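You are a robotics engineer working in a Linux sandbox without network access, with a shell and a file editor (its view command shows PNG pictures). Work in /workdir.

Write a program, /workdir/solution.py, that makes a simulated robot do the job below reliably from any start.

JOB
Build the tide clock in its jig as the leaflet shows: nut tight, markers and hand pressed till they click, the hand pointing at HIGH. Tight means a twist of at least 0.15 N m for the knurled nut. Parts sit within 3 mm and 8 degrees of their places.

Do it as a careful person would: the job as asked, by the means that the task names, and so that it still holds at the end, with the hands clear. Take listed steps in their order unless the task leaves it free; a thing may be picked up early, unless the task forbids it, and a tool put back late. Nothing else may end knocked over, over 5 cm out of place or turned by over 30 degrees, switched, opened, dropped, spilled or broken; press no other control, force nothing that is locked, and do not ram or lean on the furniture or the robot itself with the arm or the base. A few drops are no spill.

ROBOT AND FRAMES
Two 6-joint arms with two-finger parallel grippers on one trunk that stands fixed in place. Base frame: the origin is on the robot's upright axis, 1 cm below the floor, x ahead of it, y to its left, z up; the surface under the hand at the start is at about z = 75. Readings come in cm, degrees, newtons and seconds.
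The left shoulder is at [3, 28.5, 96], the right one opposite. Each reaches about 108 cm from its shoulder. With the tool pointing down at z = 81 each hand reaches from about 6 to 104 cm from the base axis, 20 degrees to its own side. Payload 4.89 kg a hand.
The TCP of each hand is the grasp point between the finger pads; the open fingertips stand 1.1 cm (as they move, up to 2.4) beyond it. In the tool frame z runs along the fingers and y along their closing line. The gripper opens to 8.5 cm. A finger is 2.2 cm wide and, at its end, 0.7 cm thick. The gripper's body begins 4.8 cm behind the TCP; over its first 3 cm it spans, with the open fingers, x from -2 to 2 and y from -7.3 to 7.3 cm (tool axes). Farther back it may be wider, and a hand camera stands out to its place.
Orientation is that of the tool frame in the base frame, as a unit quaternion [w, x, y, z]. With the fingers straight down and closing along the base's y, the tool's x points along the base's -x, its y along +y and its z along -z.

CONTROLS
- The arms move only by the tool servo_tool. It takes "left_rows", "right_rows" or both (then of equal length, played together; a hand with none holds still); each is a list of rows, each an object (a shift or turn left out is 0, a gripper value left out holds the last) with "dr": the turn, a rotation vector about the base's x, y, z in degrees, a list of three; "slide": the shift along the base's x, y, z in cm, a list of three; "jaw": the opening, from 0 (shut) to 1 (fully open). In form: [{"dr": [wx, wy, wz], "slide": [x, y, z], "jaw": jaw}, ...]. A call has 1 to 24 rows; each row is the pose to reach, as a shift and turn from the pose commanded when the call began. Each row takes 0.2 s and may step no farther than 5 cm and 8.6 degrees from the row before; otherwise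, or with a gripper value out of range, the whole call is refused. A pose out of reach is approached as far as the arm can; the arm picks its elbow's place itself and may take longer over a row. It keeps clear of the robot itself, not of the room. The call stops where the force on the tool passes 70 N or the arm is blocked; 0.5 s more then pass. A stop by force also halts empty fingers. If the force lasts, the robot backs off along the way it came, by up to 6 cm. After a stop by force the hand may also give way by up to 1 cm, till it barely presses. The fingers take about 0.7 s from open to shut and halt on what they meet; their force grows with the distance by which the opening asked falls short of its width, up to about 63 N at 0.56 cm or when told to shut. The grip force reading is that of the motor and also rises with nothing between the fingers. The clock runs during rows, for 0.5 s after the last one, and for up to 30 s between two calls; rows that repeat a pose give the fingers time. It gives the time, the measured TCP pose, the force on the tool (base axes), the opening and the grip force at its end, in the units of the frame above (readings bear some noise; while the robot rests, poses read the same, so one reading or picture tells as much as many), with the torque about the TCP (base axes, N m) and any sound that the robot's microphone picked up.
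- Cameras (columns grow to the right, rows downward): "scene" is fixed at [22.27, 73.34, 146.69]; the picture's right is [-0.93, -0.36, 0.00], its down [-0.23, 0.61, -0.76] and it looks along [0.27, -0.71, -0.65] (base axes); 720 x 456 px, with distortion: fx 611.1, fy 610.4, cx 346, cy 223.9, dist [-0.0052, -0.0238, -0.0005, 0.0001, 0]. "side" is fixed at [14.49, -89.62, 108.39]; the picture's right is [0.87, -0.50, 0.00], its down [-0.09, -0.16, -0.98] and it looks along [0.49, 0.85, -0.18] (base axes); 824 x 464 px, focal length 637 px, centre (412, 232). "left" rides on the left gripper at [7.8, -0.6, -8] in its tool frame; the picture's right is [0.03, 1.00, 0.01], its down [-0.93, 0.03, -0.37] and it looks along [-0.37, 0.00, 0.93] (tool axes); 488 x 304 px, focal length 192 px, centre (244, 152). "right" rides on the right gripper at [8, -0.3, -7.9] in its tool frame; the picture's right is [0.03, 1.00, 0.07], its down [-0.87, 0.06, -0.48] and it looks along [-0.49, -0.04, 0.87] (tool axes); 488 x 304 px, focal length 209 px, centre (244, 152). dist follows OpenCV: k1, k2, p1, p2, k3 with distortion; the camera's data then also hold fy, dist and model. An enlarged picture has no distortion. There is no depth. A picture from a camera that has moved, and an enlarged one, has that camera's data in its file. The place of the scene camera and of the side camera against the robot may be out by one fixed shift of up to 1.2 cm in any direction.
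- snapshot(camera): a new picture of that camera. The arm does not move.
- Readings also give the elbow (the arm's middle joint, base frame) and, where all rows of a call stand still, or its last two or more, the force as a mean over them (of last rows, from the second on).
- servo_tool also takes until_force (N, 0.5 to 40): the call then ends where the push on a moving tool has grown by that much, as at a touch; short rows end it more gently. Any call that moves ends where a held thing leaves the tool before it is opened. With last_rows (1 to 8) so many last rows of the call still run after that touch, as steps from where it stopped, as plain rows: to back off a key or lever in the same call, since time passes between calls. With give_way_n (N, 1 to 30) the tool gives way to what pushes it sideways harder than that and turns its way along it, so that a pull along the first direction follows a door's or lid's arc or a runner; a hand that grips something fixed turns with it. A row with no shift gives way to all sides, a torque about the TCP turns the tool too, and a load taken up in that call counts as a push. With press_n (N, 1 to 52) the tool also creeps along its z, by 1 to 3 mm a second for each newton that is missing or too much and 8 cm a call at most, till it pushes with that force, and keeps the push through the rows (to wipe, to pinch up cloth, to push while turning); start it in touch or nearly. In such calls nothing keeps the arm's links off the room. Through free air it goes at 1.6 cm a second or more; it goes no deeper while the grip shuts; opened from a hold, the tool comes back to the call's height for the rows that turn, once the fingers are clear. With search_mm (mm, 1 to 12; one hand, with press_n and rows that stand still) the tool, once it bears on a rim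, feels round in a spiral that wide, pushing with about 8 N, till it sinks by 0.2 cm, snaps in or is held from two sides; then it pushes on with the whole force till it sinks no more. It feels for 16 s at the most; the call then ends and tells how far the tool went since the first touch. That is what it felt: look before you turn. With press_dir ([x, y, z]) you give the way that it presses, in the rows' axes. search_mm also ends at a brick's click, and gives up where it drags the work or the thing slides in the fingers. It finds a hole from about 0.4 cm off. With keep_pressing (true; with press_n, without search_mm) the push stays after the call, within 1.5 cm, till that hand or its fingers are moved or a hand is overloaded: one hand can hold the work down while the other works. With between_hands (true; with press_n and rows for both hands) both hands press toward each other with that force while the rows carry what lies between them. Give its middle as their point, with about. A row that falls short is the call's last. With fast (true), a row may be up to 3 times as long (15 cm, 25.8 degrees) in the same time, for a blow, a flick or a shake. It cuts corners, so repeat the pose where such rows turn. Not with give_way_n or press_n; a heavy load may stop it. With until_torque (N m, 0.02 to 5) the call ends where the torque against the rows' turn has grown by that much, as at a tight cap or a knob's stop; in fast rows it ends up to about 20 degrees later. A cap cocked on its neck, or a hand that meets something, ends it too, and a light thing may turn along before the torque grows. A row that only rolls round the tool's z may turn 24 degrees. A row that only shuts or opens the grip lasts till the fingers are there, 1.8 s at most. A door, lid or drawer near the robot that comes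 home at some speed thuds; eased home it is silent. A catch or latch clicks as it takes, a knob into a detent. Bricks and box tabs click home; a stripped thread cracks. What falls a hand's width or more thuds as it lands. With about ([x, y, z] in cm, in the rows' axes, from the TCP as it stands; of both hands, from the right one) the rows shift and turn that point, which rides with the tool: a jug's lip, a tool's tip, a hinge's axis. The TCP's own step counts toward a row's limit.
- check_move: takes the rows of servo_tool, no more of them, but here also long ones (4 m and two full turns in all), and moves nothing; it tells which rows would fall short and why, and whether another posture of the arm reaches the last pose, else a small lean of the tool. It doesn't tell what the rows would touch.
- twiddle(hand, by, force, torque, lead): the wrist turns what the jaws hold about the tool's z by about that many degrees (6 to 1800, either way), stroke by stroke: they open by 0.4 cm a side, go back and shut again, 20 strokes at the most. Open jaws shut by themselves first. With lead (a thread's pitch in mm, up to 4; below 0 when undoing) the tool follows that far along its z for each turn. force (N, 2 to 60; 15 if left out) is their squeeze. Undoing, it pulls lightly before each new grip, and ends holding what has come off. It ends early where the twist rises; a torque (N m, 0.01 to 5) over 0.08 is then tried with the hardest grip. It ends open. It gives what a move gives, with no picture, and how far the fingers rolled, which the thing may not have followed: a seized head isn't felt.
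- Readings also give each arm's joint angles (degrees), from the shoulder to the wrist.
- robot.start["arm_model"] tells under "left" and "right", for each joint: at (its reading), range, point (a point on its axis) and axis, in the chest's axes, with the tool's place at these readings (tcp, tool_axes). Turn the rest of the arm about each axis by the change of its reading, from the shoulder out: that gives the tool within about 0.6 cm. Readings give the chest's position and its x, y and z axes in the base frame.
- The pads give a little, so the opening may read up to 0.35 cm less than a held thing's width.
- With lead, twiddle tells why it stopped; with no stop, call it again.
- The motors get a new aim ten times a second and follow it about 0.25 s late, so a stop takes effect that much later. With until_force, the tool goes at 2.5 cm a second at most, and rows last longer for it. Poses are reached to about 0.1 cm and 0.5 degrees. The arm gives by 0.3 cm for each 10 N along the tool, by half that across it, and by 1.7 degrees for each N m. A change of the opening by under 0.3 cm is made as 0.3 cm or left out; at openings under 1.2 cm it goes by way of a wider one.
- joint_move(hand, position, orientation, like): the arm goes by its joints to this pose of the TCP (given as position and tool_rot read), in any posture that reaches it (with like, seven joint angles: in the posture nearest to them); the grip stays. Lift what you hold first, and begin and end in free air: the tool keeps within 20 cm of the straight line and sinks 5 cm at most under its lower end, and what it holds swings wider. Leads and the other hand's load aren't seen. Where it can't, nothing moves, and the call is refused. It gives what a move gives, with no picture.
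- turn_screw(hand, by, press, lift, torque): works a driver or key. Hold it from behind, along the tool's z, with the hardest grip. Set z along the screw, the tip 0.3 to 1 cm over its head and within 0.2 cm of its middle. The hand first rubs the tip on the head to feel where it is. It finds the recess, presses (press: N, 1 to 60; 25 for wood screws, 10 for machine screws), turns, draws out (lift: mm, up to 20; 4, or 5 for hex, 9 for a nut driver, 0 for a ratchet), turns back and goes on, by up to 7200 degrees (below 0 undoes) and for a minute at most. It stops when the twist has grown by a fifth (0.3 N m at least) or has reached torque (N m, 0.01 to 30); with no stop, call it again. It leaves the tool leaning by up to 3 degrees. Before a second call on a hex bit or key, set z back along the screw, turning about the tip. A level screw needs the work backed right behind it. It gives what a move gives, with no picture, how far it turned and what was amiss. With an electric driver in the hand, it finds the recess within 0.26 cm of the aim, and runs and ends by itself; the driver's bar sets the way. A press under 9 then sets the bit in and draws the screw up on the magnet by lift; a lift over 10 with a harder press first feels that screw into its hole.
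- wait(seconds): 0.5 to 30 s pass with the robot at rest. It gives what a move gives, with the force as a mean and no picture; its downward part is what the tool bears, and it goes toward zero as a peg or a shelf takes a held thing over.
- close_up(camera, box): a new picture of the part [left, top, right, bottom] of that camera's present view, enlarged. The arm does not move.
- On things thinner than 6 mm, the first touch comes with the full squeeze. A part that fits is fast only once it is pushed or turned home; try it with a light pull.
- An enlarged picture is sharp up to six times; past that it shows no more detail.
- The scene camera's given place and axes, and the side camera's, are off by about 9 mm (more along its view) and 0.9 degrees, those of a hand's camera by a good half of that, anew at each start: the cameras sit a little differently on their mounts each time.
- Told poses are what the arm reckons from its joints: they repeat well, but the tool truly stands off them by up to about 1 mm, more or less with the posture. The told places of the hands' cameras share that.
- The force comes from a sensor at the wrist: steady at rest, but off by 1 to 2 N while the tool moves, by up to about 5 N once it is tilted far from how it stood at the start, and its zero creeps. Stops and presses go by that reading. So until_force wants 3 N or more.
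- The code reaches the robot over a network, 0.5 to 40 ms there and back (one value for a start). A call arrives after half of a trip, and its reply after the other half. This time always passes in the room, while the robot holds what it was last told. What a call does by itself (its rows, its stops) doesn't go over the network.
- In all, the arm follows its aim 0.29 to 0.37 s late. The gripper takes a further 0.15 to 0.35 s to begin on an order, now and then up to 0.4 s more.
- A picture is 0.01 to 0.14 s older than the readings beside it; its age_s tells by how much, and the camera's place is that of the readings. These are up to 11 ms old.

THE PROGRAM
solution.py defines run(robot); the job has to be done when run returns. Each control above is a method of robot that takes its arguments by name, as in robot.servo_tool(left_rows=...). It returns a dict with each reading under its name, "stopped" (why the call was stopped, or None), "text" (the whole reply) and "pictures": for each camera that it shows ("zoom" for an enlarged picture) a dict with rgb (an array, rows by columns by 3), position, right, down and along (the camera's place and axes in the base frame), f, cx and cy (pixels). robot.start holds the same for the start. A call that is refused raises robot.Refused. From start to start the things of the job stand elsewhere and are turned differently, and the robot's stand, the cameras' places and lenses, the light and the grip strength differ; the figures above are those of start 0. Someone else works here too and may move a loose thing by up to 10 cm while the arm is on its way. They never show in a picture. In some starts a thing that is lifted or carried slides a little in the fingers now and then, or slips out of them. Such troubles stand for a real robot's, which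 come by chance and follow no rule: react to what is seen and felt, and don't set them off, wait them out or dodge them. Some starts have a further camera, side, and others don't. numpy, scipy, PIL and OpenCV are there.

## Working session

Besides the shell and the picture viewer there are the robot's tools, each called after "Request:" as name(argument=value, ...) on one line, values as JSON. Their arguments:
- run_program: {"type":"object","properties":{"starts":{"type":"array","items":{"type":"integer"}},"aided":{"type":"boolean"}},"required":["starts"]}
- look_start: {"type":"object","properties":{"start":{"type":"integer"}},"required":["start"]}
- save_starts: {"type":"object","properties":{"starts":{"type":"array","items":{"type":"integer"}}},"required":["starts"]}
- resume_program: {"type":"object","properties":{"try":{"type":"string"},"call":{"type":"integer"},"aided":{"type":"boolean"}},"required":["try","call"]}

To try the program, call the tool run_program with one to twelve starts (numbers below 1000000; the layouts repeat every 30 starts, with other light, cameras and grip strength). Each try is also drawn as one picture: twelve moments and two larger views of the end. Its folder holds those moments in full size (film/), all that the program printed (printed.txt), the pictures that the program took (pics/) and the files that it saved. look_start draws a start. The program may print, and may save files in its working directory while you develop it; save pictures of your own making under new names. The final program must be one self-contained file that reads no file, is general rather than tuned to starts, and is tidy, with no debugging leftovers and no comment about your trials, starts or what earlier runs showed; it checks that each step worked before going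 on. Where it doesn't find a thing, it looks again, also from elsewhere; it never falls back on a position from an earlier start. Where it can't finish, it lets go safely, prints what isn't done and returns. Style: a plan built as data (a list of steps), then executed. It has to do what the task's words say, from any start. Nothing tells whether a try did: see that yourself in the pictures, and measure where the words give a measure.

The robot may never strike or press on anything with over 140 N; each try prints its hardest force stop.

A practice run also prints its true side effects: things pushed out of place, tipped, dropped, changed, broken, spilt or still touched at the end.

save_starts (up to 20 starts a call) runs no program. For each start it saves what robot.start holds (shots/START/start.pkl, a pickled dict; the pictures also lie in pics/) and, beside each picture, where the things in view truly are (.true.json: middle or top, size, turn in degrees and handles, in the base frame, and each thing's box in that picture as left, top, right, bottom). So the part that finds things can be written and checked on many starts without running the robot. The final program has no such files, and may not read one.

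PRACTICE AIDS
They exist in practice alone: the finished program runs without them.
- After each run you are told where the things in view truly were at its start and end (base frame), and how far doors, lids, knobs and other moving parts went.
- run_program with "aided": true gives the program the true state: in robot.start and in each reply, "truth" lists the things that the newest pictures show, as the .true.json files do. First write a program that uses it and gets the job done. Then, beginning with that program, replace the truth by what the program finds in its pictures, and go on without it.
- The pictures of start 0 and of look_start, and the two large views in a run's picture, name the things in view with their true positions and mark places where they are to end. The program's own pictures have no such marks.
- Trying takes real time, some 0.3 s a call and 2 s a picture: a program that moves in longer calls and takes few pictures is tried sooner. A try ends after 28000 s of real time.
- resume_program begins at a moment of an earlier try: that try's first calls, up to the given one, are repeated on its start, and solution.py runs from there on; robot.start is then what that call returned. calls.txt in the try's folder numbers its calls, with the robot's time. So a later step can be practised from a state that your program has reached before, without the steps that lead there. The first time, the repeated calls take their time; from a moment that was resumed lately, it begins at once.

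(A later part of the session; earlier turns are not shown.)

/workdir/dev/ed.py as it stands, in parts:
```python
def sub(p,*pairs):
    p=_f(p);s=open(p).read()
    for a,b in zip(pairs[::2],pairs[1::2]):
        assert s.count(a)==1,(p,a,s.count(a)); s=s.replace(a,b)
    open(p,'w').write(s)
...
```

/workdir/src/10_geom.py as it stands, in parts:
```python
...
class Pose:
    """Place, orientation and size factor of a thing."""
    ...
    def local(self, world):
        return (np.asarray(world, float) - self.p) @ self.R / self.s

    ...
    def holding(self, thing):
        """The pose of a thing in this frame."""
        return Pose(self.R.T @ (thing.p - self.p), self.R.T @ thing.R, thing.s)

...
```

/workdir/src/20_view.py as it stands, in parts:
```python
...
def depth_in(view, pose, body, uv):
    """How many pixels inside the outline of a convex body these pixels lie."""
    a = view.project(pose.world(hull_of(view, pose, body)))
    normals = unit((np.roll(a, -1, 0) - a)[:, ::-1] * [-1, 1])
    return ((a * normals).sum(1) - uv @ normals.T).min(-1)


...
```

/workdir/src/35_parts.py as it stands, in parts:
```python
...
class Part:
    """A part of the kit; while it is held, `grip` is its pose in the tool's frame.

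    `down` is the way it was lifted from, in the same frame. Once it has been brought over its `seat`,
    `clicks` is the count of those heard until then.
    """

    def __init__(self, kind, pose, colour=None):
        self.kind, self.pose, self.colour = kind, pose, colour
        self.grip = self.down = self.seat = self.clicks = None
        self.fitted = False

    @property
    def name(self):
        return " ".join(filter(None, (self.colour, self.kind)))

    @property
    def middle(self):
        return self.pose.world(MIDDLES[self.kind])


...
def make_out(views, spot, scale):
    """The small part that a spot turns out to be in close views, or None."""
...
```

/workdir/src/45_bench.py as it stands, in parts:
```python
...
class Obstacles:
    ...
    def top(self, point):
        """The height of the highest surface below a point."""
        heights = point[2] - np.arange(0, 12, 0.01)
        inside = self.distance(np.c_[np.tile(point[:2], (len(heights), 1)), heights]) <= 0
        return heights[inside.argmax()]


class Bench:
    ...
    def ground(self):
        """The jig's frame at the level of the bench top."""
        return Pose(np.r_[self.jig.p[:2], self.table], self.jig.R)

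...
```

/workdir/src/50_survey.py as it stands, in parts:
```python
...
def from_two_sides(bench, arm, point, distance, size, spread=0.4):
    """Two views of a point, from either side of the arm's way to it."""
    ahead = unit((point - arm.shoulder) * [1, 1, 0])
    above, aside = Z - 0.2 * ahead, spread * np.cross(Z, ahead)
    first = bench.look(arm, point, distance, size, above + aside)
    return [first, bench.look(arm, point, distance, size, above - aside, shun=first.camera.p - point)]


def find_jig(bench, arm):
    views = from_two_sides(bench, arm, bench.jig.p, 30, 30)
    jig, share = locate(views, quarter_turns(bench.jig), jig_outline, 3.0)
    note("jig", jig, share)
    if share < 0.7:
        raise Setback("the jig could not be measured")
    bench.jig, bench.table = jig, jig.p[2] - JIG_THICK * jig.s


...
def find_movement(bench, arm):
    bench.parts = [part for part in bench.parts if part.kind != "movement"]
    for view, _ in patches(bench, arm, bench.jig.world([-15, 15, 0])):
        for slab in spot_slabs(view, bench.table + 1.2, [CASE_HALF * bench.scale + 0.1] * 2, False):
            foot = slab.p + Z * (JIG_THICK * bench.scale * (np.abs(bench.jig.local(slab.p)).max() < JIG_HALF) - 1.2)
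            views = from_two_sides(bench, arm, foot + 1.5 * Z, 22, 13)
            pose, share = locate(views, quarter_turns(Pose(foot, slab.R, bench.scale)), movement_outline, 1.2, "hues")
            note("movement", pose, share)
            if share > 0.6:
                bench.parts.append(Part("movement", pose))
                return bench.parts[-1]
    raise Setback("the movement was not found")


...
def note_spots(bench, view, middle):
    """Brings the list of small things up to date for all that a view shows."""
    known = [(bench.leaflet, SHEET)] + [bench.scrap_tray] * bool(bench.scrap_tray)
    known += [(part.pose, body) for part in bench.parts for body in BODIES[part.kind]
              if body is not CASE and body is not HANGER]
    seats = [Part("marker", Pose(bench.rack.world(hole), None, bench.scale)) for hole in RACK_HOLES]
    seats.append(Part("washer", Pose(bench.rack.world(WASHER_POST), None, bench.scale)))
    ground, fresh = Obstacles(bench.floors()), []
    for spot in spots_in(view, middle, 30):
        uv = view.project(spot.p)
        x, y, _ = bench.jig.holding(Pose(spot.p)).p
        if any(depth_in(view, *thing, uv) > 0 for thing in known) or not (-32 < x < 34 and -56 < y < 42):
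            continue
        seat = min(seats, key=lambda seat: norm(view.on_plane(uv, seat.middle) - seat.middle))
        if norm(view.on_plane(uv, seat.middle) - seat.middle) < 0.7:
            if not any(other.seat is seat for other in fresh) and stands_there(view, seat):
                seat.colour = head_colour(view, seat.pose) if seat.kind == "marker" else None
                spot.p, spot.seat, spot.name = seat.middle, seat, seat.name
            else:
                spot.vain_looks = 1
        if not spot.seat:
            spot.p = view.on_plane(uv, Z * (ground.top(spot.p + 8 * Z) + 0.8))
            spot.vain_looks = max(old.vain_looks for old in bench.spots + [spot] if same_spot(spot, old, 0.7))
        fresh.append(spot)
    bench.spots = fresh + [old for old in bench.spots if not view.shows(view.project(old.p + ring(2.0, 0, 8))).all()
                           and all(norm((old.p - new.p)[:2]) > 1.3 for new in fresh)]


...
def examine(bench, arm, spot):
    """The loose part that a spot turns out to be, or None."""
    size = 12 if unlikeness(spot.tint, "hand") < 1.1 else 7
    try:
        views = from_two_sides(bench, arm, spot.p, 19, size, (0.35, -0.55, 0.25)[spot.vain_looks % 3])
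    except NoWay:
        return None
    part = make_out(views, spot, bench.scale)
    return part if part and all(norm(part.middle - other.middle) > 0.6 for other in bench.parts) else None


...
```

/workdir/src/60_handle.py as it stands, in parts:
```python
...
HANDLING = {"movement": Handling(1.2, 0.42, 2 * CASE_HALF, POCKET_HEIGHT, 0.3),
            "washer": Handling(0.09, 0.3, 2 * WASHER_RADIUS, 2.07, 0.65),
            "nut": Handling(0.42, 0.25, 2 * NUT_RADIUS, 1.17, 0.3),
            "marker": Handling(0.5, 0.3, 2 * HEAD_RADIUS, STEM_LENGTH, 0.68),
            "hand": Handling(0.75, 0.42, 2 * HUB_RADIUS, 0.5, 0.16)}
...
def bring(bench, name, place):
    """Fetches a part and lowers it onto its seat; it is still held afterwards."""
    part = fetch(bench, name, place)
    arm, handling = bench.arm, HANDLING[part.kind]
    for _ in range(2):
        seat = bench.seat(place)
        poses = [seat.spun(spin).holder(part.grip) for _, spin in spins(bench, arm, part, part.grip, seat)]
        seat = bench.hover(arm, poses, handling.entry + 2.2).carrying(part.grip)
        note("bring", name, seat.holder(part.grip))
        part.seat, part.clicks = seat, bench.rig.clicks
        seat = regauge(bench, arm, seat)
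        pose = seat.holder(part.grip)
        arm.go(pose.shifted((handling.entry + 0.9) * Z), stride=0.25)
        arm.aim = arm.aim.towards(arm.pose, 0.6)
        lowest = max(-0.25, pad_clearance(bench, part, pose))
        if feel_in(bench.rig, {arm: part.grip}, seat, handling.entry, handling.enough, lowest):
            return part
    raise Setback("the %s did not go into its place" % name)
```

```bash
cd /workdir && cat src/40_arm.py src/45_bench.py
```

```text
# ---------------------------------------------------------------- arms

UPPER_ARM, FOREARM, WRIST_SIDE, WRIST_LINK, HAND_LENGTH = 42.5, 39.2, 13.4, 10.0, 24.2
FULL_OPENING = 8.5


def fingertip(opening):
    """How far the fingertips stand beyond the TCP at this opening."""
    return np.sqrt(5.7 ** 2 - (opening / 2 - 0.55) ** 2) - 3.27


def pad_rim(opening):
    """The rim of a finger pad, with its rounded corners, midway between the fingers."""
    arc, tip = np.radians(np.linspace(0, 90, 16)), fingertip(opening)
    half = np.vstack([np.c_[np.linspace(0, 0.75, 16), np.full(16, tip)],
                      np.c_[0.75 + 0.35 * np.sin(arc), tip - 0.35 + 0.35 * np.cos(arc)],
                      np.c_[np.full(50, 1.1), np.linspace(tip - 0.35, tip - 3.0, 50)]])
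    return np.insert(np.vstack([half, half * [-1, 1]]), 1, 0.0, axis=1)


def pinch(point, R, dip, width):
    """The pose at which the pads reach `dip` below a point and are centred on it at its level."""
    rim, ahead = pad_rim(width) @ R.T, np.cross(R[:, 1], Z)
    level = rim[:, 2].min() + dip
    chord = rim[rim[:, 2] <= level + 1e-3] @ ahead
    return Pose(point - level * Z - ahead * (chord.min() + chord.max()) / 2, R)


class Arm:
    def __init__(self, rig, side):
        self.rig, self.side = rig, side
        self.sign = 1.0 if side == "left" else -1.0
        self.shoulder = np.array([6.0, 42.0 * self.sign, 96.0])
        self.mount, self.white, self.calibrated = np.zeros(6), np.zeros(2), False
        self.aim = self.pose
        self.held = self.dial = None
        view = View(rig.robot.snapshot(camera=side)["pictures"][side])
        self.bracket, self.focal, self.frame = self.pose.holding(view.told), view.f, view.size

    @property
    def pose(self):
        w, x, y, z = self.rig.state[self.side + "_tool_rot"]
        return Pose(self.rig.state[self.side + "_position"], Rotation.from_quat([x, y, z, w]).as_matrix())

    @property
    def force(self):
        return np.array(self.rig.state[self.side + "_force"], float)

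    @property
    def opening(self):
        return float(self.rig.state[self.side + "_width"])

    @property
    def camera(self):
        """The hand camera in the tool's frame."""
        return self.bracket.carrying(Pose(self.mount[:3], turn(self.mount[3:])))

    def wrist(self, p, axis):
        """The wrist's middle, the normal of the arm's plane and the way the wrist link points."""
        middle = p - HAND_LENGTH * axis
        out = middle - self.shoulder
        lean = np.arcsin(min(1.0, WRIST_SIDE / max(norm(out[:2]), 1e-6)))
        pan = np.arctan2(out[1], out[0]) + self.sign * lean
        normal = np.array([-np.sin(pan), np.cos(pan), 0.0])
        return middle, normal, unit(np.cross(axis, normal))

    def roll(self, pose):
        link = self.wrist(pose.p, pose.axis)[2]
        return np.degrees(np.arctan2(link @ pose.R[:, 1], -link @ pose.R[:, 0]))

    def rolled(self, p, axis, roll):
        link = self.wrist(p, axis)[2]
        return Pose(p, np.array([-link, np.cross(link, axis), axis]).T @ turn(Z * roll))

    def reaches(self, pose):
        middle, normal, link = self.wrist(pose.p, pose.axis)
        out = middle - WRIST_LINK * link - self.shoulder
        ahead = out @ np.cross(normal, Z)
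        return (ahead > 4.0 and 14.0 < np.hypot(ahead, out[2]) < UPPER_ARM + FOREARM - 1.0
                and norm((middle - self.shoulder)[:2]) > WRIST_SIDE + 4.0
                and abs(self.roll(pose)) < 170.0 and abs(normal @ pose.axis) < 0.94)

    def spheres(self, pose, opening):
        """Middles and radii of balls that fill the hand, its camera and the wrist."""
        balls = hand_balls(round(opening, 1))
        middle, normal, link = self.wrist(pose.p, pose.axis)
        knuckle = middle - WRIST_LINK * link
        forearm = knuckle + self.sign * WRIST_SIDE * normal
        camera = pose.carrying(self.bracket).world(box((-1.2, 1.2), (-0.3, 0.3), (-1.5, -3.5)))
        wrist = [middle + pose.axis, middle - 2 * pose.axis, knuckle, knuckle - 2 * link, forearm]
        return (np.vstack([pose.world(balls[:, :3]), camera, wrist]),
                np.r_[balls[:, 3], np.full(len(camera), 2.3), np.full(len(wrist), 6.0)])

    def path(self, start, goal, stride=4.0, sweep=8.0):
        """Rows from one pose to another that keep the last joint within its range."""
        tilt = turn_between(np.eye(3), swing(start.axis, goal.axis))
        first, last = self.roll(start), self.roll(goal)
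        count = max(1, int(np.ceil(norm(goal.p - start.p) / stride)))
        while True:
            poses = [self.rolled(start.p + t * (goal.p - start.p), turn(t * tilt) @ start.axis,
                                 first + t * (last - first)) for t in np.arange(1, count + 1) / count]
            widest = max(norm(turn_between(a.R, b.R)) for a, b in zip([start] + poses, poses))
            if widest <= sweep or count > 150:
                return poses
            count = int(np.ceil(count * min(widest / sweep, 12.0)))

    def through(self, goals, stride=4.0, sweep=8.0):
        return [pose for a, b in zip((self.aim,) + goals, goals) for pose in self.path(a, b, stride, sweep)]

    def go(self, *goals, stride=4.0, sweep=8.0, opening=None, **options):
        poses = self.through(goals, stride, sweep)
        return self.rig.play({self: poses + poses[-1:]}, opening, **options)

    def shift(self, d, **options):
        return self.go(self.aim.shifted(d), **options)

    def set_jaws(self, opening):
        return self.rig.play({self: [self.aim]}, opening)

    def picture(self, around=None, size=0.0):
        """The whole view, or a close-up that is `size` cm high at the given point."""
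        robot = self.rig.robot
        if around is None:
            picture = robot.snapshot(camera=self.side)["pictures"][self.side]
        else:
            c = self.pose.carrying(self.camera).local(around)
            depth, whole = max(c[2], 3.0), self.frame
            half = whole / 2 * np.clip(self.focal * size / depth / whole[1], 1 / 6, 1)
            middle = np.clip(whole / 2 + self.focal * c[:2] / depth, half, whole - half)
            corners = [float(v) for v in np.r_[middle - half, middle + half]]
            picture = robot.close_up(camera=self.side, box=corners)["pictures"]["zoom"]
        view = View(picture, self.mount, self.white)
        hand = view.told.holder(self.bracket)
        for part in finger_boxes(self.opening):
            view.hide(hand.world(box(*part)), int(0.03 * view.f / 12) + 1)
        return view


def finger_boxes(opening):
    """The pads, their backs and the links of both fingers, as x, y and z ranges in the tool's frame."""
    tip, half = fingertip(opening), opening / 2
    parts = [((-1.1, 1.1), (half, half + 0.7), (tip - 3.8, tip)),
             ((-0.8, 0.8), (half + 0.7, half + 1.35), (tip - 3.8, tip - 0.55)),
             ((-1.5, 1.5), (half + 0.05, half + 3.3), (tip - 5.6, tip - 3.8)),
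             ((-2.0, 2.0), (0.0, min(half + 6.3, 7.4)), (-9.0, tip - 5.6))]
    return [(xs, (side * ys[0], side * ys[1]), zs) for xs, ys, zs in parts for side in (1, -1)]


@functools.lru_cache(maxsize=None)
def hand_balls(opening):
    """Rows of x, y, z and radius that fill the gripper, in the tool's frame."""
    balls = [[0.0, 0.0, z, 4.4] for z in np.arange(-9.0, -22.0, -3.0)]
    for ranges in finger_boxes(opening):
        radius = np.ptp(ranges, axis=1).min() / 2
        steps = [np.linspace(min(r) + radius, max(r) - radius, int(np.ptp(r) / radius - 0.5)) for r in ranges]
        balls += [[*point, radius] for point in itertools.product(*steps)]
    return np.array(balls)


class Rig:
    """The robot with its newest readings."""

    def __init__(self, robot):
        self.robot, self.state, self.clicks = robot, robot.start, 0
        self.left, self.right = Arm(self, "left"), Arm(self, "right")
        self.arms = (self.left, self.right)
        self.mishaps = (Setback, robot.Refused, ValueError, IndexError, cv2.error)

    def call(self, control, **arguments):
        self.state = getattr(self.robot, control)(**arguments)
        self.clicks += any(sound in str(self.state.get("heard")) for sound in ("snap", "click"))
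        return self.state

    def can_follow(self, paths):
        """Whether the arms can run through their poses, keeping clear of the robot itself."""
        orders = {arm.side + "_rows": rows(arm.aim, thinned(poses, 24)) for arm, poses in paths.items()}
        return "every row is in reach" in self.robot.check_move(**orders)["text"]

    def play(self, paths, opening=None, **options):
        """Runs the arms through their poses; returns whether they got to the end without a stop."""
        count = max(len(poses) for poses in paths.values())
        for begin in range(0, count, 22):
            orders = {}
            for arm, poses in paths.items():
                part = [poses[min(k, len(poses) - 1)] for k in range(begin, min(begin + 22, count))]
                orders[arm.side + "_rows"] = rows(arm.aim, part, opening)
                arm.aim = part[-1]
            reply = self.call("servo_tool", **orders, **options)
            if reply["stopped"] or "out of reach" in reply["text"]:
                for arm in paths:
                    arm.aim = arm.pose
                return False
        return True


def thinned(poses, count):
    return [poses[(k * len(poses) - 1) // count] for k in range(1, count + 1)]


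def rows(start, poses, opening=None):
    """Poses as shifts and turns from a start; the turns run on past half a circle."""
    found, last = [], np.zeros(3)
    for pose in poses:
        angle = turn_between(start.R, pose.R)
        last = min(angle, angle - 360 * unit(angle), key=lambda way: norm(way - last))
        found.append({"slide": (pose.p - start.p).tolist(), "dr": last.tolist()})
        if opening is not None:
            found[-1]["jaw"] = float(np.clip(opening / FULL_OPENING, 0, 1))
    return found


# ---------------------------------------------------------------- the bench and moving about on it

DETOURS = ((0, None), (0, 0), (0, 3), (0, 7), (8, 7), (0, 14), (16, 12), (8, 22), (24, 18))  # cm inward, cm upward


class Obstacles:
    """Convex bodies as prisms in their own frames; turned bodies count as cylinders."""

    def __init__(self, bodies):
        self.p = np.array([pose.world((body.min(0) + body.max(0)) / 2) for pose, body in bodies])
        self.R = np.array([pose.R for pose, _ in bodies])
        self.halves = np.array([pose.s * np.ptp(body, axis=0) / 2 for pose, body in bodies])[:, None]
        self.rounding = self.halves[..., 0] * np.array([[len(body) > 16] for _, body in bodies])

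    def distance(self, points):
        q = np.abs((points - self.p[:, None]) @ self.R) - self.halves
        x, y, z = q[..., 0] + self.rounding, q[..., 1] + self.rounding, q[..., 2]
        side = np.hypot(np.maximum(x, 0), np.maximum(y, 0)) + np.minimum(np.maximum(x, y), 0) - self.rounding
        return (np.hypot(np.maximum(side, 0), np.maximum(z, 0)) + np.minimum(np.maximum(side, z), 0)).min(0)

    def gaps(self, arm, pose, opening):
        """How far each piece of the arm stays off; the bulkier ones are given a wider berth."""
        points, radii = arm.spheres(pose, opening)
        return self.distance(points) - radii - 0.25 * np.maximum(radii - 0.35, 0)

    def room(self, arm, pose, opening):
        return self.gaps(arm, pose, opening).min()

    def crowding(self, arm, pose, opening):
        """How tight a pose is that is come to from above; infinite where it cannot be had."""
        if not (arm.reaches(pose) and arm.reaches(pose.shifted(4 * Z))):
            return np.inf
        gaps = self.gaps(arm, pose.shifted(0.25 * Z), opening)
        return np.exp(-2 * gaps).sum() if gaps.min() > 0.1 else np.inf

    def top(self, point):
        """The height of the highest surface below a point."""
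        heights = point[2] - np.arange(0, 12, 0.01)
        inside = self.distance(np.c_[np.tile(point[:2], (len(heights), 1)), heights]) <= 0
        return heights[inside.argmax()]


class Bench:
    """The robot and all that it has found out about its workplace."""

    def __init__(self, robot):
        self.rig = Rig(robot)
        self.left, self.right = self.rig.arms
        self.table, self.scale = TOLD_TABLE, 1.0
        self.dial = self.pedestal = self.jig = self.rack = self.leaflet = self.scrap_tray = None
        self.parts, self.spots = [], []
        self.arm, self.last_seen, self.bad_grasps = self.left, None, []

    @property
    def ground(self):
        """The jig's frame at the level of the bench top."""
        return Pose(np.r_[self.jig.p[:2], self.table], self.jig.R)

    def seat(self, place):
        """The pose of a part at a place on the dial, or with no place in the jig's pocket."""
        return self.jig if place is None else Pose(self.dial.world(place), self.dial.R, self.scale)

    def floors(self):
        """The level things on which a part may lie, as far as they are known."""
        things = [(Pose(Z * self.table), TOP), (self.pedestal, PEDESTAL), (self.dial, DIAL_BODY),
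                  (self.jig, JIG_BOARD), (self.rack, RACK_BLOCK), (self.rack, TRAY)]
        return [(pose, body) for pose, body in things if pose]

    def furniture(self):
        room = self.jig and Pose(self.jig.p, self.jig.R)
        easel = room and room.carrying(Pose(NEIGHBOURS_EASEL, turn(-LEAFLET_LEAN * Y)))
        things = [(self.jig, JIG_FITTINGS), (room, KEEP_OUT), (self.rack, PEG), (self.leaflet, [EASEL]),
                  (easel, [EASEL]), (Pose(np.zeros(3)), [TRUNK])]
        return (self.floors() + [(pose, body) for pose, bodies in things if pose for body in bodies]
                + [self.scrap_tray] * bool(self.scrap_tray))

    def obstacles(self, without=None):
        """All that stands fast: the furniture, the parts that are known and those seated in the rack."""
        bodies = [(part.pose, body) for part in self.parts for body in BODIES[part.kind]
                  if part is not without and part.grip is None]
        bodies += [(spot.seat.pose, BODIES[spot.seat.kind][0]) for spot in self.spots if spot.seat]
        return Obstacles(bodies + [(pose, body) for pose, body in self.furniture() if body is not without])

    def litter(self):
        """The loose things, which would give way to a touch."""
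        spots = [spot for spot in self.spots if spot.strength > 0.3 and not spot.seat and not spot.vain_looks]
        return Obstacles([(Pose(np.zeros(3)), TRUNK)] + [(Pose(spot.p), LUMP) for spot in spots])

    def route(self, arm, goal, opening):
        """The corners of the ways to a goal that are clear and within reach, the roomy and low ones first."""
        fields, start = (self.obstacles(), self.litter()), arm.aim
        load = arm.held.grip.world(np.vstack(BODIES[arm.held.kind])) if arm.held else np.zeros((1, 3))

        def room(pose):
            return min(min(field.room(arm, pose, opening), field.distance(pose.world(load)).min()) for field in fields)

        ends = [(end, room(end)) for end in (start, goal)]

        def berth(pose):
            """The room at a pose, which counts as ample where it grows on the way from a tight end."""
            spare = room(pose) if arm.reaches(pose) else -np.inf
            needed = min(given - 0.2 * abs(given) - 0.05 + 0.15 * norm(pose.p - end.p)
                         + 0.02 * norm(turn_between(pose.R, end.R)) for end, given in ends)
            return np.inf if spare > needed else spare

        inward, narrow = unit((arm.shoulder + [35, -15 * arm.sign, 0] - (start.p + goal.p) / 2) * [1, 1, 0]), []
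        for pull, rise in DETOURS:
            corners = [start, goal]
            if rise is not None:
                top = max(start.p[2], goal.p[2]) + rise
                corners[1:1] = [Pose(np.r_[pose.p[:2], top] + pull * inward, pose.R) for pose in corners]
            way = [pose for a, b in zip(corners, corners[1:]) for pose in arm.path(a, b, 1.5)]
            berths = list(itertools.takewhile(lambda spare: spare > 0.4, map(berth, way)))
            if len(berths) == len(way) and min(berths) > 1.5:
                yield tuple(corners[1:])
            elif len(berths) == len(way):
                narrow.append((min(berths), tuple(corners[1:])))
        yield from (corners for _, corners in sorted(narrow, key=lambda entry: -entry[0]))

    def hover(self, arm, poses, height, opening=None):
        """Brings the tool to this height over the first of the poses that it can get to, and returns that pose."""
        for pose in itertools.islice(poses, 12):
            goal = pose.shifted(height * Z)
            for corners in itertools.islice(self.route(arm, goal, max(arm.opening, opening or 0.0)), 4):
                if self.rig.can_follow({arm: arm.through(corners + (pose,))}):
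                    if not arm.go(*corners, opening=opening) or norm(arm.pose.p - goal.p) > 0.6:
                        arm.aim = arm.pose
                        raise Setback("the %s arm was stopped on its way" % arm.side)
                    arm.aim = arm.aim.towards(arm.pose, 0.3)
                    return pose
        raise NoWay("no clear way for the %s arm" % arm.side)

    def travel(self, arm, goal, opening=None):
        self.hover(arm, [goal], 0.0, opening)

    def park(self, arm):
        rest = Pose([40.0, 70.0 * arm.sign, 114.0], tool(30 * arm.sign))
        if norm(arm.pose.p - rest.p) > 2.0:
            self.travel(arm, rest)

    def look(self, arm, point, distance, size, side=Z, yaw=None, shun=None):
        """A close-up of a point from about this distance, as nearly from the given side as may be.

        The hand turns as little as it can, or else to about `yaw`; `shun` is a side to keep away from.
        """
        obstacles, stations = self.obstacles(), []
        sight = turn(-17 * Y) @ Z
        for spin, pitch, farther in itertools.product(range(-180, 180, 20), range(-43, 48, 10), (0, 8)):
            R = tool(spin, pitch)
            pose = Pose(point - R @ (arm.camera.p + (distance + farther) * sight), R)
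            if arm.reaches(pose):
                cost = angle_between(-R @ sight, side) + abs(pitch) / 5 + 2 * farther
                cost += abs(arm.roll(pose) - arm.roll(arm.aim)) / 20 if yaw is None else abs(wrap(spin - yaw)) / 2
                cost += 0 if shun is None else 4 * max(0.0, 28 - angle_between(-R @ sight, shun))
                stations.append((cost, pose))
        clear = (pose for _, pose in sorted(stations, key=lambda s: s[0])
                 if obstacles.room(arm, pose, FULL_OPENING) > 1.0)
        self.hover(arm, clear, 0.0, FULL_OPENING)
        return arm.picture(point, size)

    def touch(self, arm, point, part=None):
        """Sets the shut fingers on what lies at about this point; returns the height of its top."""
        obstacles = self.obstacles(part)
        clear = (pose for pose in fingertip_poses(arm, point) if obstacles.room(arm, pose.shifted(0.6 * Z), 0.0) > 0.5)
        pose = self.hover(arm, clear, 2.2, 0.0)
        if arm.go(pose.shifted(-0.8 * Z), stride=0.2, until_force=4):
            raise Setback("nothing was felt where something should be")
        return arm.pose.world(pad_rim(0.0))[:, 2].min()


def fingertip_poses(arm, point):
    """Poses within reach that set the shut fingers on a point, the most upright and nearest first."""
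    poses = [(abs(pitch), pinch(point, tool(yaw, pitch), 0.0, 0.0))
             for pitch in (0, -10, 10, -20, 20, -30, 30) for yaw in range(-180, 180, 15)]
    poses.sort(key=lambda entry: entry[0] + abs(arm.roll(entry[1]) - arm.roll(arm.aim)) / 40)
    return (pose for _, pose in poses if arm.reaches(pose.shifted(-2 * Z)) and arm.reaches(pose.shifted(4 * Z)))
```

```bash
cd /workdir/dev && cat ed.py && cat > e40.py <<'EOF'
from ed import *
sub(60,'''    arm, handling = bench.arm, HANDLING[part.kind]
    for _ in range(2):
        seat = bench.seat(place)
''','''    arm, handling = bench.arm, HANDLING[part.kind]
    part.seat, part.clicks = bench.seat(place), bench.rig.clicks
    for _ in range(2):
        seat = bench.seat(place)
''','''        part.seat, part.clicks = seat, bench.rig.clicks
        seat = regauge''','''        seat = regauge''')
sub(35,'''Once it has been brought over its `seat`,
    `clicks` is''','''Once it is on the way to its `seat`,
    `clicks` is''')
sub(50,'''        x, y, _ = bench.jig.holding(Pose(spot.p)).p
        if any(depth_in(view, *thing, uv) > 0 for thing in known) or not (-32 < x < 34 and -56 < y < 42):
''','''        if any(depth_in(view, *thing, uv) > 0 for thing in known) or not bench.spans(spot.p):
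''','''            views = from_two_sides(bench, arm, foot + 1.5 * Z, 22, 13)
            pose, share''','''            views = bench.spans(foot) and close_views(bench, arm, foot + 1.5 * Z, 22, 13)
            if not views:
                continue
            pose, share''','''    try:
        views = from_two_sides(bench, arm, spot.p, 19, size, (0.35, -0.55, 0.25)[spot.vain_looks % 3])
    except NoWay:
        return None
    part = make_out(views, spot, bench.scale)
''','''    views = close_views(bench, arm, spot.p, 19, size, (0.35, -0.55, 0.25)[spot.vain_looks % 3])
    part = views and make_out(views, spot, bench.scale)
''','''def find_jig(bench, arm):''','''def close_views(*arguments):
    """The same, or None where the arm cannot get there."""
    try:
        return from_two_sides(*arguments)
    except NoWay:
        return None


def find_jig(bench, arm):''')
sub(45,'''    def seat(self, place):''','''    def spans(self, point):
        """Whether a point lies over this workplace's share of the bench top."""
        x, y, _ = self.ground.local(point)
        return -27 < x < 34 and -56 < y < 37

    def seat(self, place):''')
EOF
python e40.py; grep -n "part.seat\|\.seat\b" ../src/*.py | head -50; ls
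```

```text
def sub(p,*pairs):
    p=_f(p);s=open(p).read()
    for a,b in zip(pairs[::2],pairs[1::2]):
        assert s.count(a)==1,(p,a,s.count(a)); s=s.replace(a,b)
    open(p,'w').write(s)
def cut(p,a,b,new=''):
    p=_f(p);s=open(p).read();i=s.index(a);j=s.index(b,i+1) if b else len(s);open(p,'w').write(s[:i]+new+s[j:])
def _f(p):
    import glob
    return glob.glob(f'/workdir/src/{p}*')[0] if isinstance(p,int) or p[0].isdigit() else '/workdir/'+p
../src/35_parts.py:9:        self.name, self.seat, self.vain_looks = name, None, 0
../src/35_parts.py:30:        self.grip = self.down = self.seat = self.clicks = None
../src/45_bench.py:86:        bodies += [(spot.seat.pose, BODIES[spot.seat.kind][0]) for spot in self.spots if spot.seat]
../src/45_bench.py:91:        spots = [spot for spot in self.spots if spot.strength > 0.3 and not spot.seat and not spot.vain_looks]
../src/50_survey.py:231:            if not any(other.seat is seat for other in fresh) and stands_there(view, seat):
../src/50_survey.py:233:                spot.p, spot.seat, spot.name = seat.middle, seat, seat.name
../src/50_survey.py:236:        if not spot.seat:
../src/50_survey.py:267:            part = spot.seat or examine(bench, arm, spot)
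../src/60_handle.py:286:        direct = approach(bench, part, direct_grasps(bench, part, bench.seat(place)))
../src/60_handle.py:293:        lay_down(bench, bench.arm, bench.seat(place))
../src/60_handle.py:301:    part.seat, part.clicks = bench.seat(place), bench.rig.clicks
../src/60_handle.py:303:        seat = bench.seat(place)
../src/70_job.py:56:    part.pose = part.seat = bench.seat(place)
../src/70_job.py:74:    part.pose = part.seat = bench.seat(Z * WASHER_THICK)
../src/70_job.py:124:    seat = bench.seat(Z * HAND_SEAT)
../src/70_job.py:152:        part.pose = part.seat = bench.seat(Z * HAND_SEAT)
../src/70_job.py:158:    part, seat = set_in(bench, "hand", Z * HAND_LOOSE), bench.seat(Z * HAND_SEAT)
../src/70_job.py:160:    part.pose = part.seat = seat.spun(hand_error(bench, bench.look(arm, seat.p, 19, 14, Z - 0.1 * X)))
../src/70_job.py:181:    view, seated = bench.look(bench.arm, part.seat.p, 22, 9), Part(part.kind, part.seat)
../src/70_job.py:206:        if part.seat and part.name in TINTS and is_at_seat(bench, part):
../src/70_job.py:207:            part.pose = part.seat
a2.py
base0.py
build.sh
core.py
e1.py
e10.py
e2.py
e3.py
e4.py
e40.py
e5.py
e6.py
e7.py
e8.py
e9.py
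ed.py
final.py
full.py
g1.py
g10.py
g11.py
g12.py
g13.py
g2.py
g3.py
g4.py
g5.py
g6.py
g7.py
g8.py
g9.py
h1.py
h2.py
h3.py
h4.py
h5.py
h6.py
h7.py
held.pkl
held_fits.pkl
i1.py
i10.py
i11.py
i2.py
i3.py
i4.py
i5.py
i6.py
i7.py
i8.py
i9.py
j1.py
j2.py
j3.py
j4.py
j5.py
j6.py
k1.py
k2.py
k3.py
k4.py
k5.py
k6.py
k7.py
l.sh
m.py
m004.pkl
mont.py
p.py
regauges.pkl
res.sh
stress.py
t1.py
trace.py
truths.py
util.py
x1.py
x2.py
```

```bash
cd /workdir && cat src/20_view.py src/30_find.py
```

```text
# ---------------------------------------------------------------- pictures


class View:
    """A picture with its camera; `mount` corrects its told place and axes, `white` is its tint of grey."""

    def __init__(self, picture, mount=None, white=0.0):
        self.rgb = np.asarray(picture["rgb"], np.float32)
        self.told = Pose(picture["position"], Rotation.from_matrix(
            np.array([picture["right"], picture["down"], picture["along"]]).T).as_matrix())
        self.f = float(picture["f"])
        self.centre = np.array([picture["cx"], picture["cy"]], float) - 0.5
        self.size = np.array(self.rgb.shape[1::-1])
        self.mount, self.white = np.zeros(6) if mount is None else mount, white
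        self.hidden = np.zeros(self.rgb.shape[:2], np.uint8)
        self.smooth = cv2.GaussianBlur(self.rgb, (0, 0), 0.8)

    @property
    def camera(self):
        return self.told.carrying(Pose(self.mount[:3], turn(self.mount[3:])))

    def hues(self):
        """The picture with its colours stressed over its shading."""
        logs = np.log(self.smooth + 10.0)
        return 80.0 * (logs - 0.5 * logs.mean(-1, keepdims=True))

    def darkness(self):
        return -self.smooth.mean(-1)

    def reduced(self, factor):
        """The same view with fewer pixels."""
        size = self.size // factor
        rgb, hidden = (cv2.resize(image[:size[1] * factor, :size[0] * factor], size, interpolation=cv2.INTER_AREA)
                       for image in (self.rgb, self.hidden))
        cx, cy = (self.centre + 0.5) / factor
        view = View(dict(zip(("right", "down", "along"), self.told.R.T), position=self.told.p,
                         rgb=rgb, f=self.f / factor, cx=cx, cy=cy), self.mount, self.white)
        view.hidden = hidden
        return view

    def project(self, points):
        c = self.camera.local(points)
        return self.centre + self.f * c[..., :2] / np.maximum(c[..., 2:], 0.5)

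    def rays(self, uv):
        d = (np.asarray(uv, float) - self.centre) / self.f
        return unit(np.concatenate([d, np.ones_like(d[..., :1])], -1) @ self.camera.R.T)

    def on_plane(self, uv, point, normal=Z):
        eye, rays = self.camera.p, self.rays(uv)
        return eye + rays * (np.dot(point - eye, normal) / (rays @ normal))[..., None]

    def pixels_per_cm(self, point):
        return self.f / max(self.camera.local(point)[2], 1.0)

    def hide(self, points, margin=2):
        """Marks what the convex body with these corners covers."""
        hull = cv2.convexHull(np.clip(self.project(points), -2e4, 2e4).round().astype(np.int32))
        cv2.fillConvexPoly(self.hidden, hull, 1)
        cv2.polylines(self.hidden, [hull], True, 1, 2 * margin + 1)

    def shows(self, uv):
        inside = ((uv > 1) & (uv < self.size - 2)).all(-1)
        ij = np.clip(np.nan_to_num(uv), 0, self.size - 1).round().astype(int)
        return inside & (self.hidden[ij[..., 1], ij[..., 0]] == 0)

    def sample(self, uv, image=None):
        image = self.smooth if image is None else image
        grid = np.asarray(uv, np.float32).reshape(-1, uv.shape[-2], 2)
        out = cv2.remap(image, grid, None, cv2.INTER_LINEAR, borderMode=cv2.BORDER_REPLICATE)
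        return out.reshape(uv.shape[:-1] + image.shape[2:])

    def flat(self, frame, xs, ys):
        """The picture laid onto the x-y plane of a frame (rows along x), and where it is valid."""
        grid = np.stack(np.broadcast_arrays(xs[:, None], ys[None, :], 0.0), -1)
        uv = self.project(frame.world(grid))
        return self.sample(uv), self.shows(uv)

    def edges(self, uv, normals, reach, image=None):
        """The distance along each normal to the strongest colour edge, and its strength.

        With a one-channel image, only a fall of its value along the normal counts.
        """
        steps = np.arange(-reach - 2, reach + 2.1, 0.5)
        line = uv[:, None] + steps[None, :, None] * normals[:, None]
        along = (normals[:, ::-1] * [1, -1])[:, None]
        values = sum(self.sample(line + k * along, image) for k in (-1.5, 0, 1.5)) / 3
        fall = contrast(values[:, :-4] - values[:, 4:])
        steps = steps[2:-2]
        best = (fall * np.exp(-0.4 * (steps / reach) ** 2))[:, 1:-1].argmax(1) + 1
        rows = np.arange(len(uv))
        before, peak, after = (fall[rows, best + k] for k in (-1, 0, 1))
        shift = np.clip(0.25 * (after - before) / np.maximum(2 * peak - before - after, 1e-6), -0.5, 0.5)
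        offset = steps[best] + shift
        found = self.shows(uv + offset[:, None] * normals) & (np.abs(offset) <= reach)
        return offset, np.maximum(peak, 0) * found


def path_edge(view, pose, corners, spacing=5.0, closed=True):
    """Points along a line of a thing, with the picture's normals.

    For a loop that runs anticlockwise as the camera sees it, they point outward.
    """
    a = np.asarray(corners, float)
    b = np.roll(a, -1, 0)
    if not closed:
        a, b = a[:-1], b[:-1]
    run = view.project(pose.world(b)) - view.project(pose.world(a))
    length = np.r_[0, np.cumsum(norm(run, axis=1))]
    count = int(np.clip(length[-1] / spacing, 12 if closed else 3, 240))
    at = (np.arange(count) + 0.5) * length[-1] / count
    k = np.clip(np.searchsorted(length, at) - 1, 0, len(a) - 1)
    share = ((at - length[k]) / np.maximum(length[k + 1] - length[k], 1e-9))[:, None]
    return a[k] + share * (b[k] - a[k]), unit(run[k][:, ::-1] * [-1, 1])


def hull_of(view, pose, body):
    """The corners of a convex body that make up its outline in the picture."""
    uv = view.project(pose.world(body)).astype(np.float32)
    return body[cv2.convexHull(uv, clockwise=True, returnPoints=False)[:, 0]]


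def depth_in(view, pose, body, uv):
    """How many pixels inside the outline of a convex body these pixels lie."""
    a = view.project(pose.world(hull_of(view, pose, body)))
    normals = unit((np.roll(a, -1, 0) - a)[:, ::-1] * [-1, 1])
    return ((a * normals).sum(1) - uv @ normals.T).min(-1)


def silhouette(view, pose, bodies, spacing=4.0):
    """The outer outline of several convex bodies, as a list of edges."""
    edges = []
    for body in bodies:
        local, normals = path_edge(view, pose, hull_of(view, pose, body), spacing)
        uv = view.project(pose.world(local))
        keep = np.ones(len(uv), bool)
        for other in bodies:
            if other is not body:
                keep &= depth_in(view, pose, other, uv) < -1.5
        edges.append((local[keep], normals[keep]))
    return edges


def settle(residual, spread, start=None, rounds=4):
    """Robust least squares; `spread` is each unknown's prior deviation (0: fixed)."""
    spread = np.asarray(spread, float)
    free = np.flatnonzero(spread)
    x = np.zeros(len(spread)) if start is None else start.copy()
    for _ in range(rounds):
        r = residual(x)
        J = np.stack([(residual(x + 1e-4 * np.eye(len(x))[i]) - r) * 1e4 for i in free], 1)
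        w = 1 / (1 + r ** 2) ** 1.5
        prior = 1 / spread[free] ** 2
        x[free] -= np.linalg.solve(J.T @ (J * w[:, None]) + np.diag(prior), J.T @ (w * r) + prior * x[free])
    return x


def fit(views, pose, outline, spread, reaches=(8, 4, 2, 2), layer="smooth", is_round=False):
    """Draws a thing's outline onto the edges in the pictures.

    `spread` bounds the seven changes of Pose.nudged; a round thing is not spun about its
    axis. Returns the pose and the share of the visible outline that lies on an edge.
    """
    def nudged(d):
        return pose.nudged(np.r_[d[:3], d[3:6] - is_round * pose.axis * (pose.axis @ d[3:6]), d[6]])

    x, share = np.zeros(7), 0.0
    for reach in reaches:
        now, matches, total = nudged(x), [], 0
        for view in views:
            local, normals = (np.vstack(part) for part in zip(*outline(view, now)))
            uv = view.project(now.world(local))
            seen = view.shows(uv)
            if not seen.any():
                continue
            local, normals, uv = local[seen], normals[seen], uv[seen]
            offset, strength = view.edges(uv, normals, reach, getattr(view, layer))
            ok = strength > 4.5
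            total += len(ok)
            matches.append((view, local[ok], normals[ok], (uv + offset[:, None] * normals)[ok]))
        if sum(len(m[1]) for m in matches) < 8:
            return now, 0.0

        def misses(d, matches=matches):
            moved = nudged(d)
            return np.concatenate([((v.project(moved.world(local)) - to) * n).sum(1) for v, local, n, to in matches])

        tolerance = max(1.0, reach / 2)
        x = settle(lambda d: misses(d) / tolerance, spread, x, 3)
        share = (np.abs(misses(x)) < max(1.2, 0.04 * views[0].pixels_per_cm(pose.p))).sum() / total
    return nudged(x), share


def snap(view, pose, outline, reach, layer="smooth"):
    """Slides a thing level, by up to `reach` cm, to where its outline meets the most edges."""
    local, normals = (np.vstack(part) for part in zip(*outline(view, pose)))
    uv = view.project(pose.world(local))
    keep = np.flatnonzero(view.shows(uv))
    if len(keep) < 8:
        return pose, 0.0
    keep = keep[::1 + len(keep) // 160]
    best, pixels = np.zeros(2), reach * view.pixels_per_cm(pose.p)
    stride = max(1.0, pixels / 20)
    for span, step in ((pixels, stride), (stride, 0.75)):
        steps = np.arange(-(span // step), span // step + 1) * step
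        shifts = best + box(steps, steps, (0,))[:, :2]
        score = edginess(view, uv[keep] + shifts[:, None], normals[keep] * max(1.0, 0.7 * step), layer)
        best = shifts[score.argmax()]
    return Pose(view.on_plane(view.project(pose.p) + best, pose.p), pose.R, pose.s), score.max()


def edginess(view, uv, across, layer):
    """How strongly the colour changes across each row of outline pixels."""
    image = getattr(view, layer)
    return np.sqrt(np.clip(contrast(view.sample(uv - across, image) - view.sample(uv + across, image)), 0, 60)).mean(1)


def evidence(views, pose, outline, layer):
    """How well the whole outline is borne out by the pictures."""
    scores = []
    for view in views:
        local, normals = (np.vstack(part) for part in zip(*outline(view, pose)))
        uv = view.project(pose.world(local))
        seen = view.shows(uv)
        scores.append(edginess(view, uv[None, seen], 1.2 * normals[seen], layer)[0] if seen.any() else 0.0)
    return np.mean(scores)


def meeting_point(views, points):
    """Where the lines from the cameras through these points come closest."""
    rays = [unit(point - view.camera.p) for view, point in zip(views, points)]
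    across = [1.001 * np.eye(3) - np.outer(ray, ray) for ray in rays]
    return np.linalg.solve(sum(across), sum(a @ point for a, point in zip(across, points)))


def contrast(fall):
    """The strength of colour differences; one-channel differences keep their sign."""
    if fall.ndim < 3:
        return fall
    grey = fall.mean(-1, keepdims=True)
    return np.sqrt(grey[..., 0] ** 2 + 3 * ((fall - grey) ** 2).sum(-1))


def tint(rgb):
    """The logarithms of red and of blue over green."""
    logs = np.log(np.asarray(rgb, np.float32) + 4.0)
    return logs[..., [0, 2]] - logs[..., [1]]


def chroma(shade):
    """A tint as a complex number: its angle is the hue, its length the depth of the colour."""
    rgb = np.insert(np.exp(shade), 1, 1.0, axis=-1)
    return rgb @ np.exp(2j * np.pi * np.arange(3) / 3) / rgb.max(-1)


def square(half, z=0.0):
    return np.array([[-half, -half, z], [half, -half, z], [half, half, z], [-half, half, z]])


# ---------------------------------------------------------------- finding the large things

BENCH_X, BENCH_Y = (15.0, 108.0), (-66.0, 66.0)


def dial_outline(view, pose):
    return [path_edge(view, pose, ring(HOLE, -0.08, 24, hole), 3.0) for hole in DIAL_HOLES]


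def face_outline(view, pose):
    return dial_outline(view, pose) + silhouette(view, pose, [DIAL_BODY], 4.0)


def jig_outline(view, pose):
    edges = silhouette(view, pose, [JIG_BOARD], 5.0)
    edges += [path_edge(view, pose, ring(0.385, 0.0, 24, screw), 3.0) for screw in JIG_SCREWS]
    for half in (POCKET_INNER, POCKET_OUTER):
        wall = np.vstack([[half, POCKET_GAP, POCKET_HEIGHT], np.roll(square(half, POCKET_HEIGHT), 2, 0),
                          [half, -POCKET_GAP, POCKET_HEIGHT]])
        edges.append(path_edge(view, pose, wall, 5.0, closed=False))
    return edges


def rack_outline(view, pose):
    block = square(1.0) * [RACK_DEEP, RACK_WIDE, 0]
    tray = [[x, y, TRAY_TOP] for x, y in ((-RACK_DEEP - 1, RACK_WIDE), (TRAY_END, RACK_WIDE),
                                          (TRAY_END, -RACK_WIDE), (-RACK_DEEP - 1, -RACK_WIDE))]
    return [path_edge(view, pose, block), path_edge(view, pose, tray, closed=False)]


def plan_outline(view, pose):
    return [path_edge(view, pose, square(PLAN_HALF) + PLAN_MIDDLE, 2.0)]


def leaflet_outline(view, pose):
    return [path_edge(view, pose, SHEET[::-1], 6.0)] + plan_outline(view, pose)


def dark_spots(view, z):
    """The places of round dark spots of a hole's size on a level at this height."""
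    xs, ys = np.arange(*BENCH_X, 0.12), np.arange(*BENCH_Y, 0.12)
    image, valid = view.flat(Pose(Z * z), xs, ys)
    grey = image.mean(-1)
    around = cv2.morphologyEx(grey, cv2.MORPH_CLOSE, cv2.getStructuringElement(cv2.MORPH_ELLIPSE, (15, 15)))
    _, _, stats, centres = cv2.connectedComponentsWithStats(((grey < 0.68 * around) & valid).astype(np.uint8))
    wide, high, area = stats[:, 2], stats[:, 3], stats[:, 4]
    ok = (area > 10) & (area < 100) & (area > 0.55 * wide * high) & (np.abs(np.log(wide / high)) < 0.6)
    return np.c_[xs[0] + 0.12 * centres[ok, 1], ys[0] + 0.12 * centres[ok, 0], np.full(ok.sum(), z)]


def spot_dial(views, z):
    """The dial's rough pose from its ring of holes, but for its turn by whole hours."""
    spots = np.vstack([dark_spots(view, z) for view in views])
    flat = spots[:, 0] + 1j * spots[:, 1]
    hours = np.exp(1j * np.arange(12) * np.pi / 6)
    most, found = 6.5, None
    for centre in flat:
        near = flat[np.abs(np.abs(flat - centre) / DIAL_RING - 1) < 0.2] - centre
        for arm in near:
            score = np.exp(-(np.abs(arm * hours[:, None] - near).min(1) / 0.5) ** 2).sum()
            if score > most:
                most = score
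                found = Pose([centre.real, centre.imag, z], turn(Z * np.angle(arm, True)), abs(arm) / DIAL_RING)
    return found


def ink(views, dial, points):
    """How far each point, from 0 to 1, differs in brightness from the dial's face."""
    total, count = np.full(len(points), 0.005), np.full(len(points), 0.01)
    for view in views:
        uv, face = view.project(points), view.project(dial.world(ring(5.8, 0, 90)))
        red, blank = (np.log(view.sample(pixels)[:, 0] + 1) for pixels in (uv, face))
        total += view.shows(uv) * np.clip(np.abs(red - np.median(blank)) / 0.4, 0, 1)
        count += view.shows(uv)
    return total / count


def orient_dial(views, dial):
    """Turns the dial by whole hours till its corners and the bars printed beside HIGH agree."""
    across = np.r_[np.linspace(5.9, 8.0, 8), -np.linspace(5.9, 8.0, 8)]
    bars, blank = box((7.2, 8.1), across, (0,)), box((6.3, -6.3, -7.2, -8.1), across, (0,))
    trials = [dial.spun(30 * k) for k in range(12)]
    scores = [ink(views, dial, trial.world(bars)).mean() - 2 * ink(views, dial, trial.world(blank)).mean()
              for trial in trials]
    return trials[np.argmax(scores)], max(scores) - sorted(scores)[-2]


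def fit_dial_face(views, dial):
    """The dial's pose near a guess, however it leans, and the share of its outline that is seen."""
    middle = meeting_point(views, [snap(view, dial, face_outline, 1.6)[0].p for view in views])
    fits = []
    for lean in np.vstack([np.zeros(3), ring(7, 0, 6), ring(15, 0, 12)]):
        guess = Pose(middle, turn(lean) @ dial.R, dial.s)
        fits.append(fit(views, guess, face_outline, (1, 1, 0.5, 3, 3, 4, 0), (8, 6, 4, 2, 2)))
        if fits[-1][1] > 0.65:
            break
    return max(fits, key=lambda found: found[1])


def fit_leaflet(views, guess):
    """The leaflet's pose somewhere beside a guess, and the share of its outline that is seen."""
    fits = []
    for yaw, aside in itertools.product((0, -5, 5, -12, 12), (0, -8, 8, -16, 16)):
        rough = Pose(guess.world(aside * Y), turn(Z * yaw) @ guess.R)
        rough, _ = snap(views[int(aside > 0)], rough, leaflet_outline, 7.0, "darkness")
        fits.append(fit(views, rough, leaflet_outline, (3, 3, 0.2, 1, 1, 6, 0.02), (12, 6, 3, 2), "darkness"))
        if fits[-1][1] > 0.9:
            break
    return max(fits, key=lambda found: found[1])


def best_rectangles(inside, outside, cell, halves, yaws, count=3):
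    """The best (score, row, column, yaw) of rectangles that hold `inside` and are ringed by `outside`."""
    n = int((np.hypot(*halves) + 2.5) / cell)
    grid = np.stack(np.mgrid[-n:n + 1, -n:n + 1], -1) * cell
    scores = []
    for yaw in yaws:
        beyond = (np.abs(grid @ turn(Z * yaw)[:2, :2]) - halves).max(-1)
        core = (beyond < 0) * (1.0 + 3.0 * (beyond > -1.5))
        rim = 1.0 * ((beyond > 0) & (beyond < 1.5))
        scores.append(sum(cv2.filter2D(image.astype(np.float32), -1, kernel / kernel.sum(),
                                       borderType=cv2.BORDER_CONSTANT)
                          for image, kernel in ((inside, core), (outside, rim))))
    top, which = np.max(scores, 0), np.argmax(scores, 0)
    found = []
    for _ in range(count):
        i, j = np.unravel_index(top.argmax(), top.shape)
        found.append((top[i, j], i, j, yaws[which[i, j]]))
        cv2.circle(top, (int(j), int(i)), int(min(halves) / cell), -9.0, -1)
    return found


def bench_tint(image, valid):
    """The tint of the green bench top: the commonest greenish one."""
    tints = tint(image[valid])
    counts, reds, blues = np.histogram2d(tints[:, 0], tints[:, 1], 40, [[-0.9, -0.08], [-0.7, 0.15]])
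    i, j = np.unravel_index(ndimage.gaussian_filter(counts, 1.5, mode="constant").argmax(), counts.shape)
    return np.array([reds[i:i + 2].mean(), blues[j:j + 2].mean()])


def spot_slabs(view, z, halves, wooden):
    """Rough poses of wooden or else black rectangles of this size on the bench, the likeliest first."""
    cell = 0.3
    xs, ys = np.arange(*BENCH_X, cell), np.arange(*BENCH_Y, cell)
    image, valid = view.flat(Pose(Z * z), xs, ys)
    off, grey = tint(image) - bench_tint(image, valid), image.mean(-1)
    green = ramp(norm(off, axis=-1), 0.24, 0.14) * valid
    if wooden:
        alike = ramp(off[..., 0] - off[..., 1], 0.3, 0.45) * (off[..., 0] < 1.0) * valid
    else:
        alike = (1 - green) * ramp(grey / np.average(grey, weights=green + 1e-9), 1.3, 0.9) * valid
        alike *= ramp(norm(tint(image) - view.white, axis=-1), 0.45, 0.3)
    yaws = np.arange(0, 90 if halves[0] == halves[1] else 180, 3)
    found = best_rectangles(alike - green, 0.5 * (green - alike), cell, np.array(halves), yaws)
    return [Pose([xs[i], ys[j], z], turn(Z * yaw)) for score, i, j, yaw in found if score > 0.6]


def spot_scrap_tray(view, ground):
    """The pose and body of the red scrap tray to the right of this frame on the bench, or None."""
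    cell = 0.3
    xs, ys = np.arange(-22.0, 26.0, cell), np.arange(-76.0, -30.0, cell)
    image, valid = view.flat(ground.shifted(0.7 * SCRAP_HEIGHT * Z), xs, ys)
    colour = chroma(tint(image) - view.white)
    red = (np.abs(colour) > 0.45) & (np.abs(np.angle(colour, True) + 5) < 30) & valid
    red = cv2.morphologyEx(red.astype(np.uint8), cv2.MORPH_OPEN, np.ones((4, 4), np.uint8))
    outlines = cv2.findContours(red.T.copy(), cv2.RETR_EXTERNAL, cv2.CHAIN_APPROX_NONE)[0]
    patch = max(outlines, key=cv2.contourArea, default=None)
    if patch is None or cv2.contourArea(patch) * cell ** 2 < 30:
        return None
    (i, j), sides, yaw = cv2.minAreaRect(patch)
    deep, wide = np.array(sides) * cell / 2 + 0.6
    return (ground.carrying(Pose([xs[0] + cell * i, ys[0] + cell * j, 0], turn(Z * yaw))),
            box((-deep, deep), (-wide, wide), (0, SCRAP_HEIGHT)))


def ramp(value, zero, one):
    return np.clip((value - zero) / (one - zero), 0, 1)


def quarter_turns(pose):
    return [pose.spun(angle) for angle in (0, 90, 180, 270)]


def locate(views, guesses, outline, reach, layer="smooth"):
    """The best fit of an upright thing from several guesses, and the share of its outline that is seen."""
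    fits = [fit(views, snap(views[0], guess, outline, reach, layer)[0], outline,
                (2, 2, 1, 0, 0, 8, 0.004), (12, 6, 3, 2, 2), layer) for guess in guesses]
    return max(fits, key=lambda found: evidence(views, found[0], outline, layer))


def solve_mount(sightings, dial, felt=None):
    """Corrects a hand camera's mount, in place, from its views of the dial; returns the dial's pose.

    Each sighting is a view with the holes it shows and their pixels. Every view may
    be off by a small shift of its own, as the arm's reckoning is. `felt` is a point of
    the dial's face that the fingers have touched.
    """
    mount = sightings[0][0].mount

    def misses(x):
        mount[:] = x[:6]
        pose = dial.nudged(x[6:13])
        seen = [(view.project(pose.world(holes) + shift) - uv).ravel()
                for (view, holes, uv), shift in zip(sightings, x[13:].reshape(-1, 3))]
        return np.concatenate(seen + [[0.0 if felt is None else 30 * pose.local(felt)[2]]])

    spread = np.r_[0.5, 0.5, 1.2, 0.5, 0.5, 0.5, 3, 3, 3, 0.1, 0.1, 5, 0.1, np.full(3 * len(sightings), 0.04)]
    start = np.r_[mount, np.zeros(len(spread) - 6)]
    x = least_squares(lambda x: np.r_[misses(x) / 0.4, x / spread], start, x_scale=spread).x
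    misses(x)
    return dial.nudged(x[6:13]), np.abs(x[13:]).max()
```

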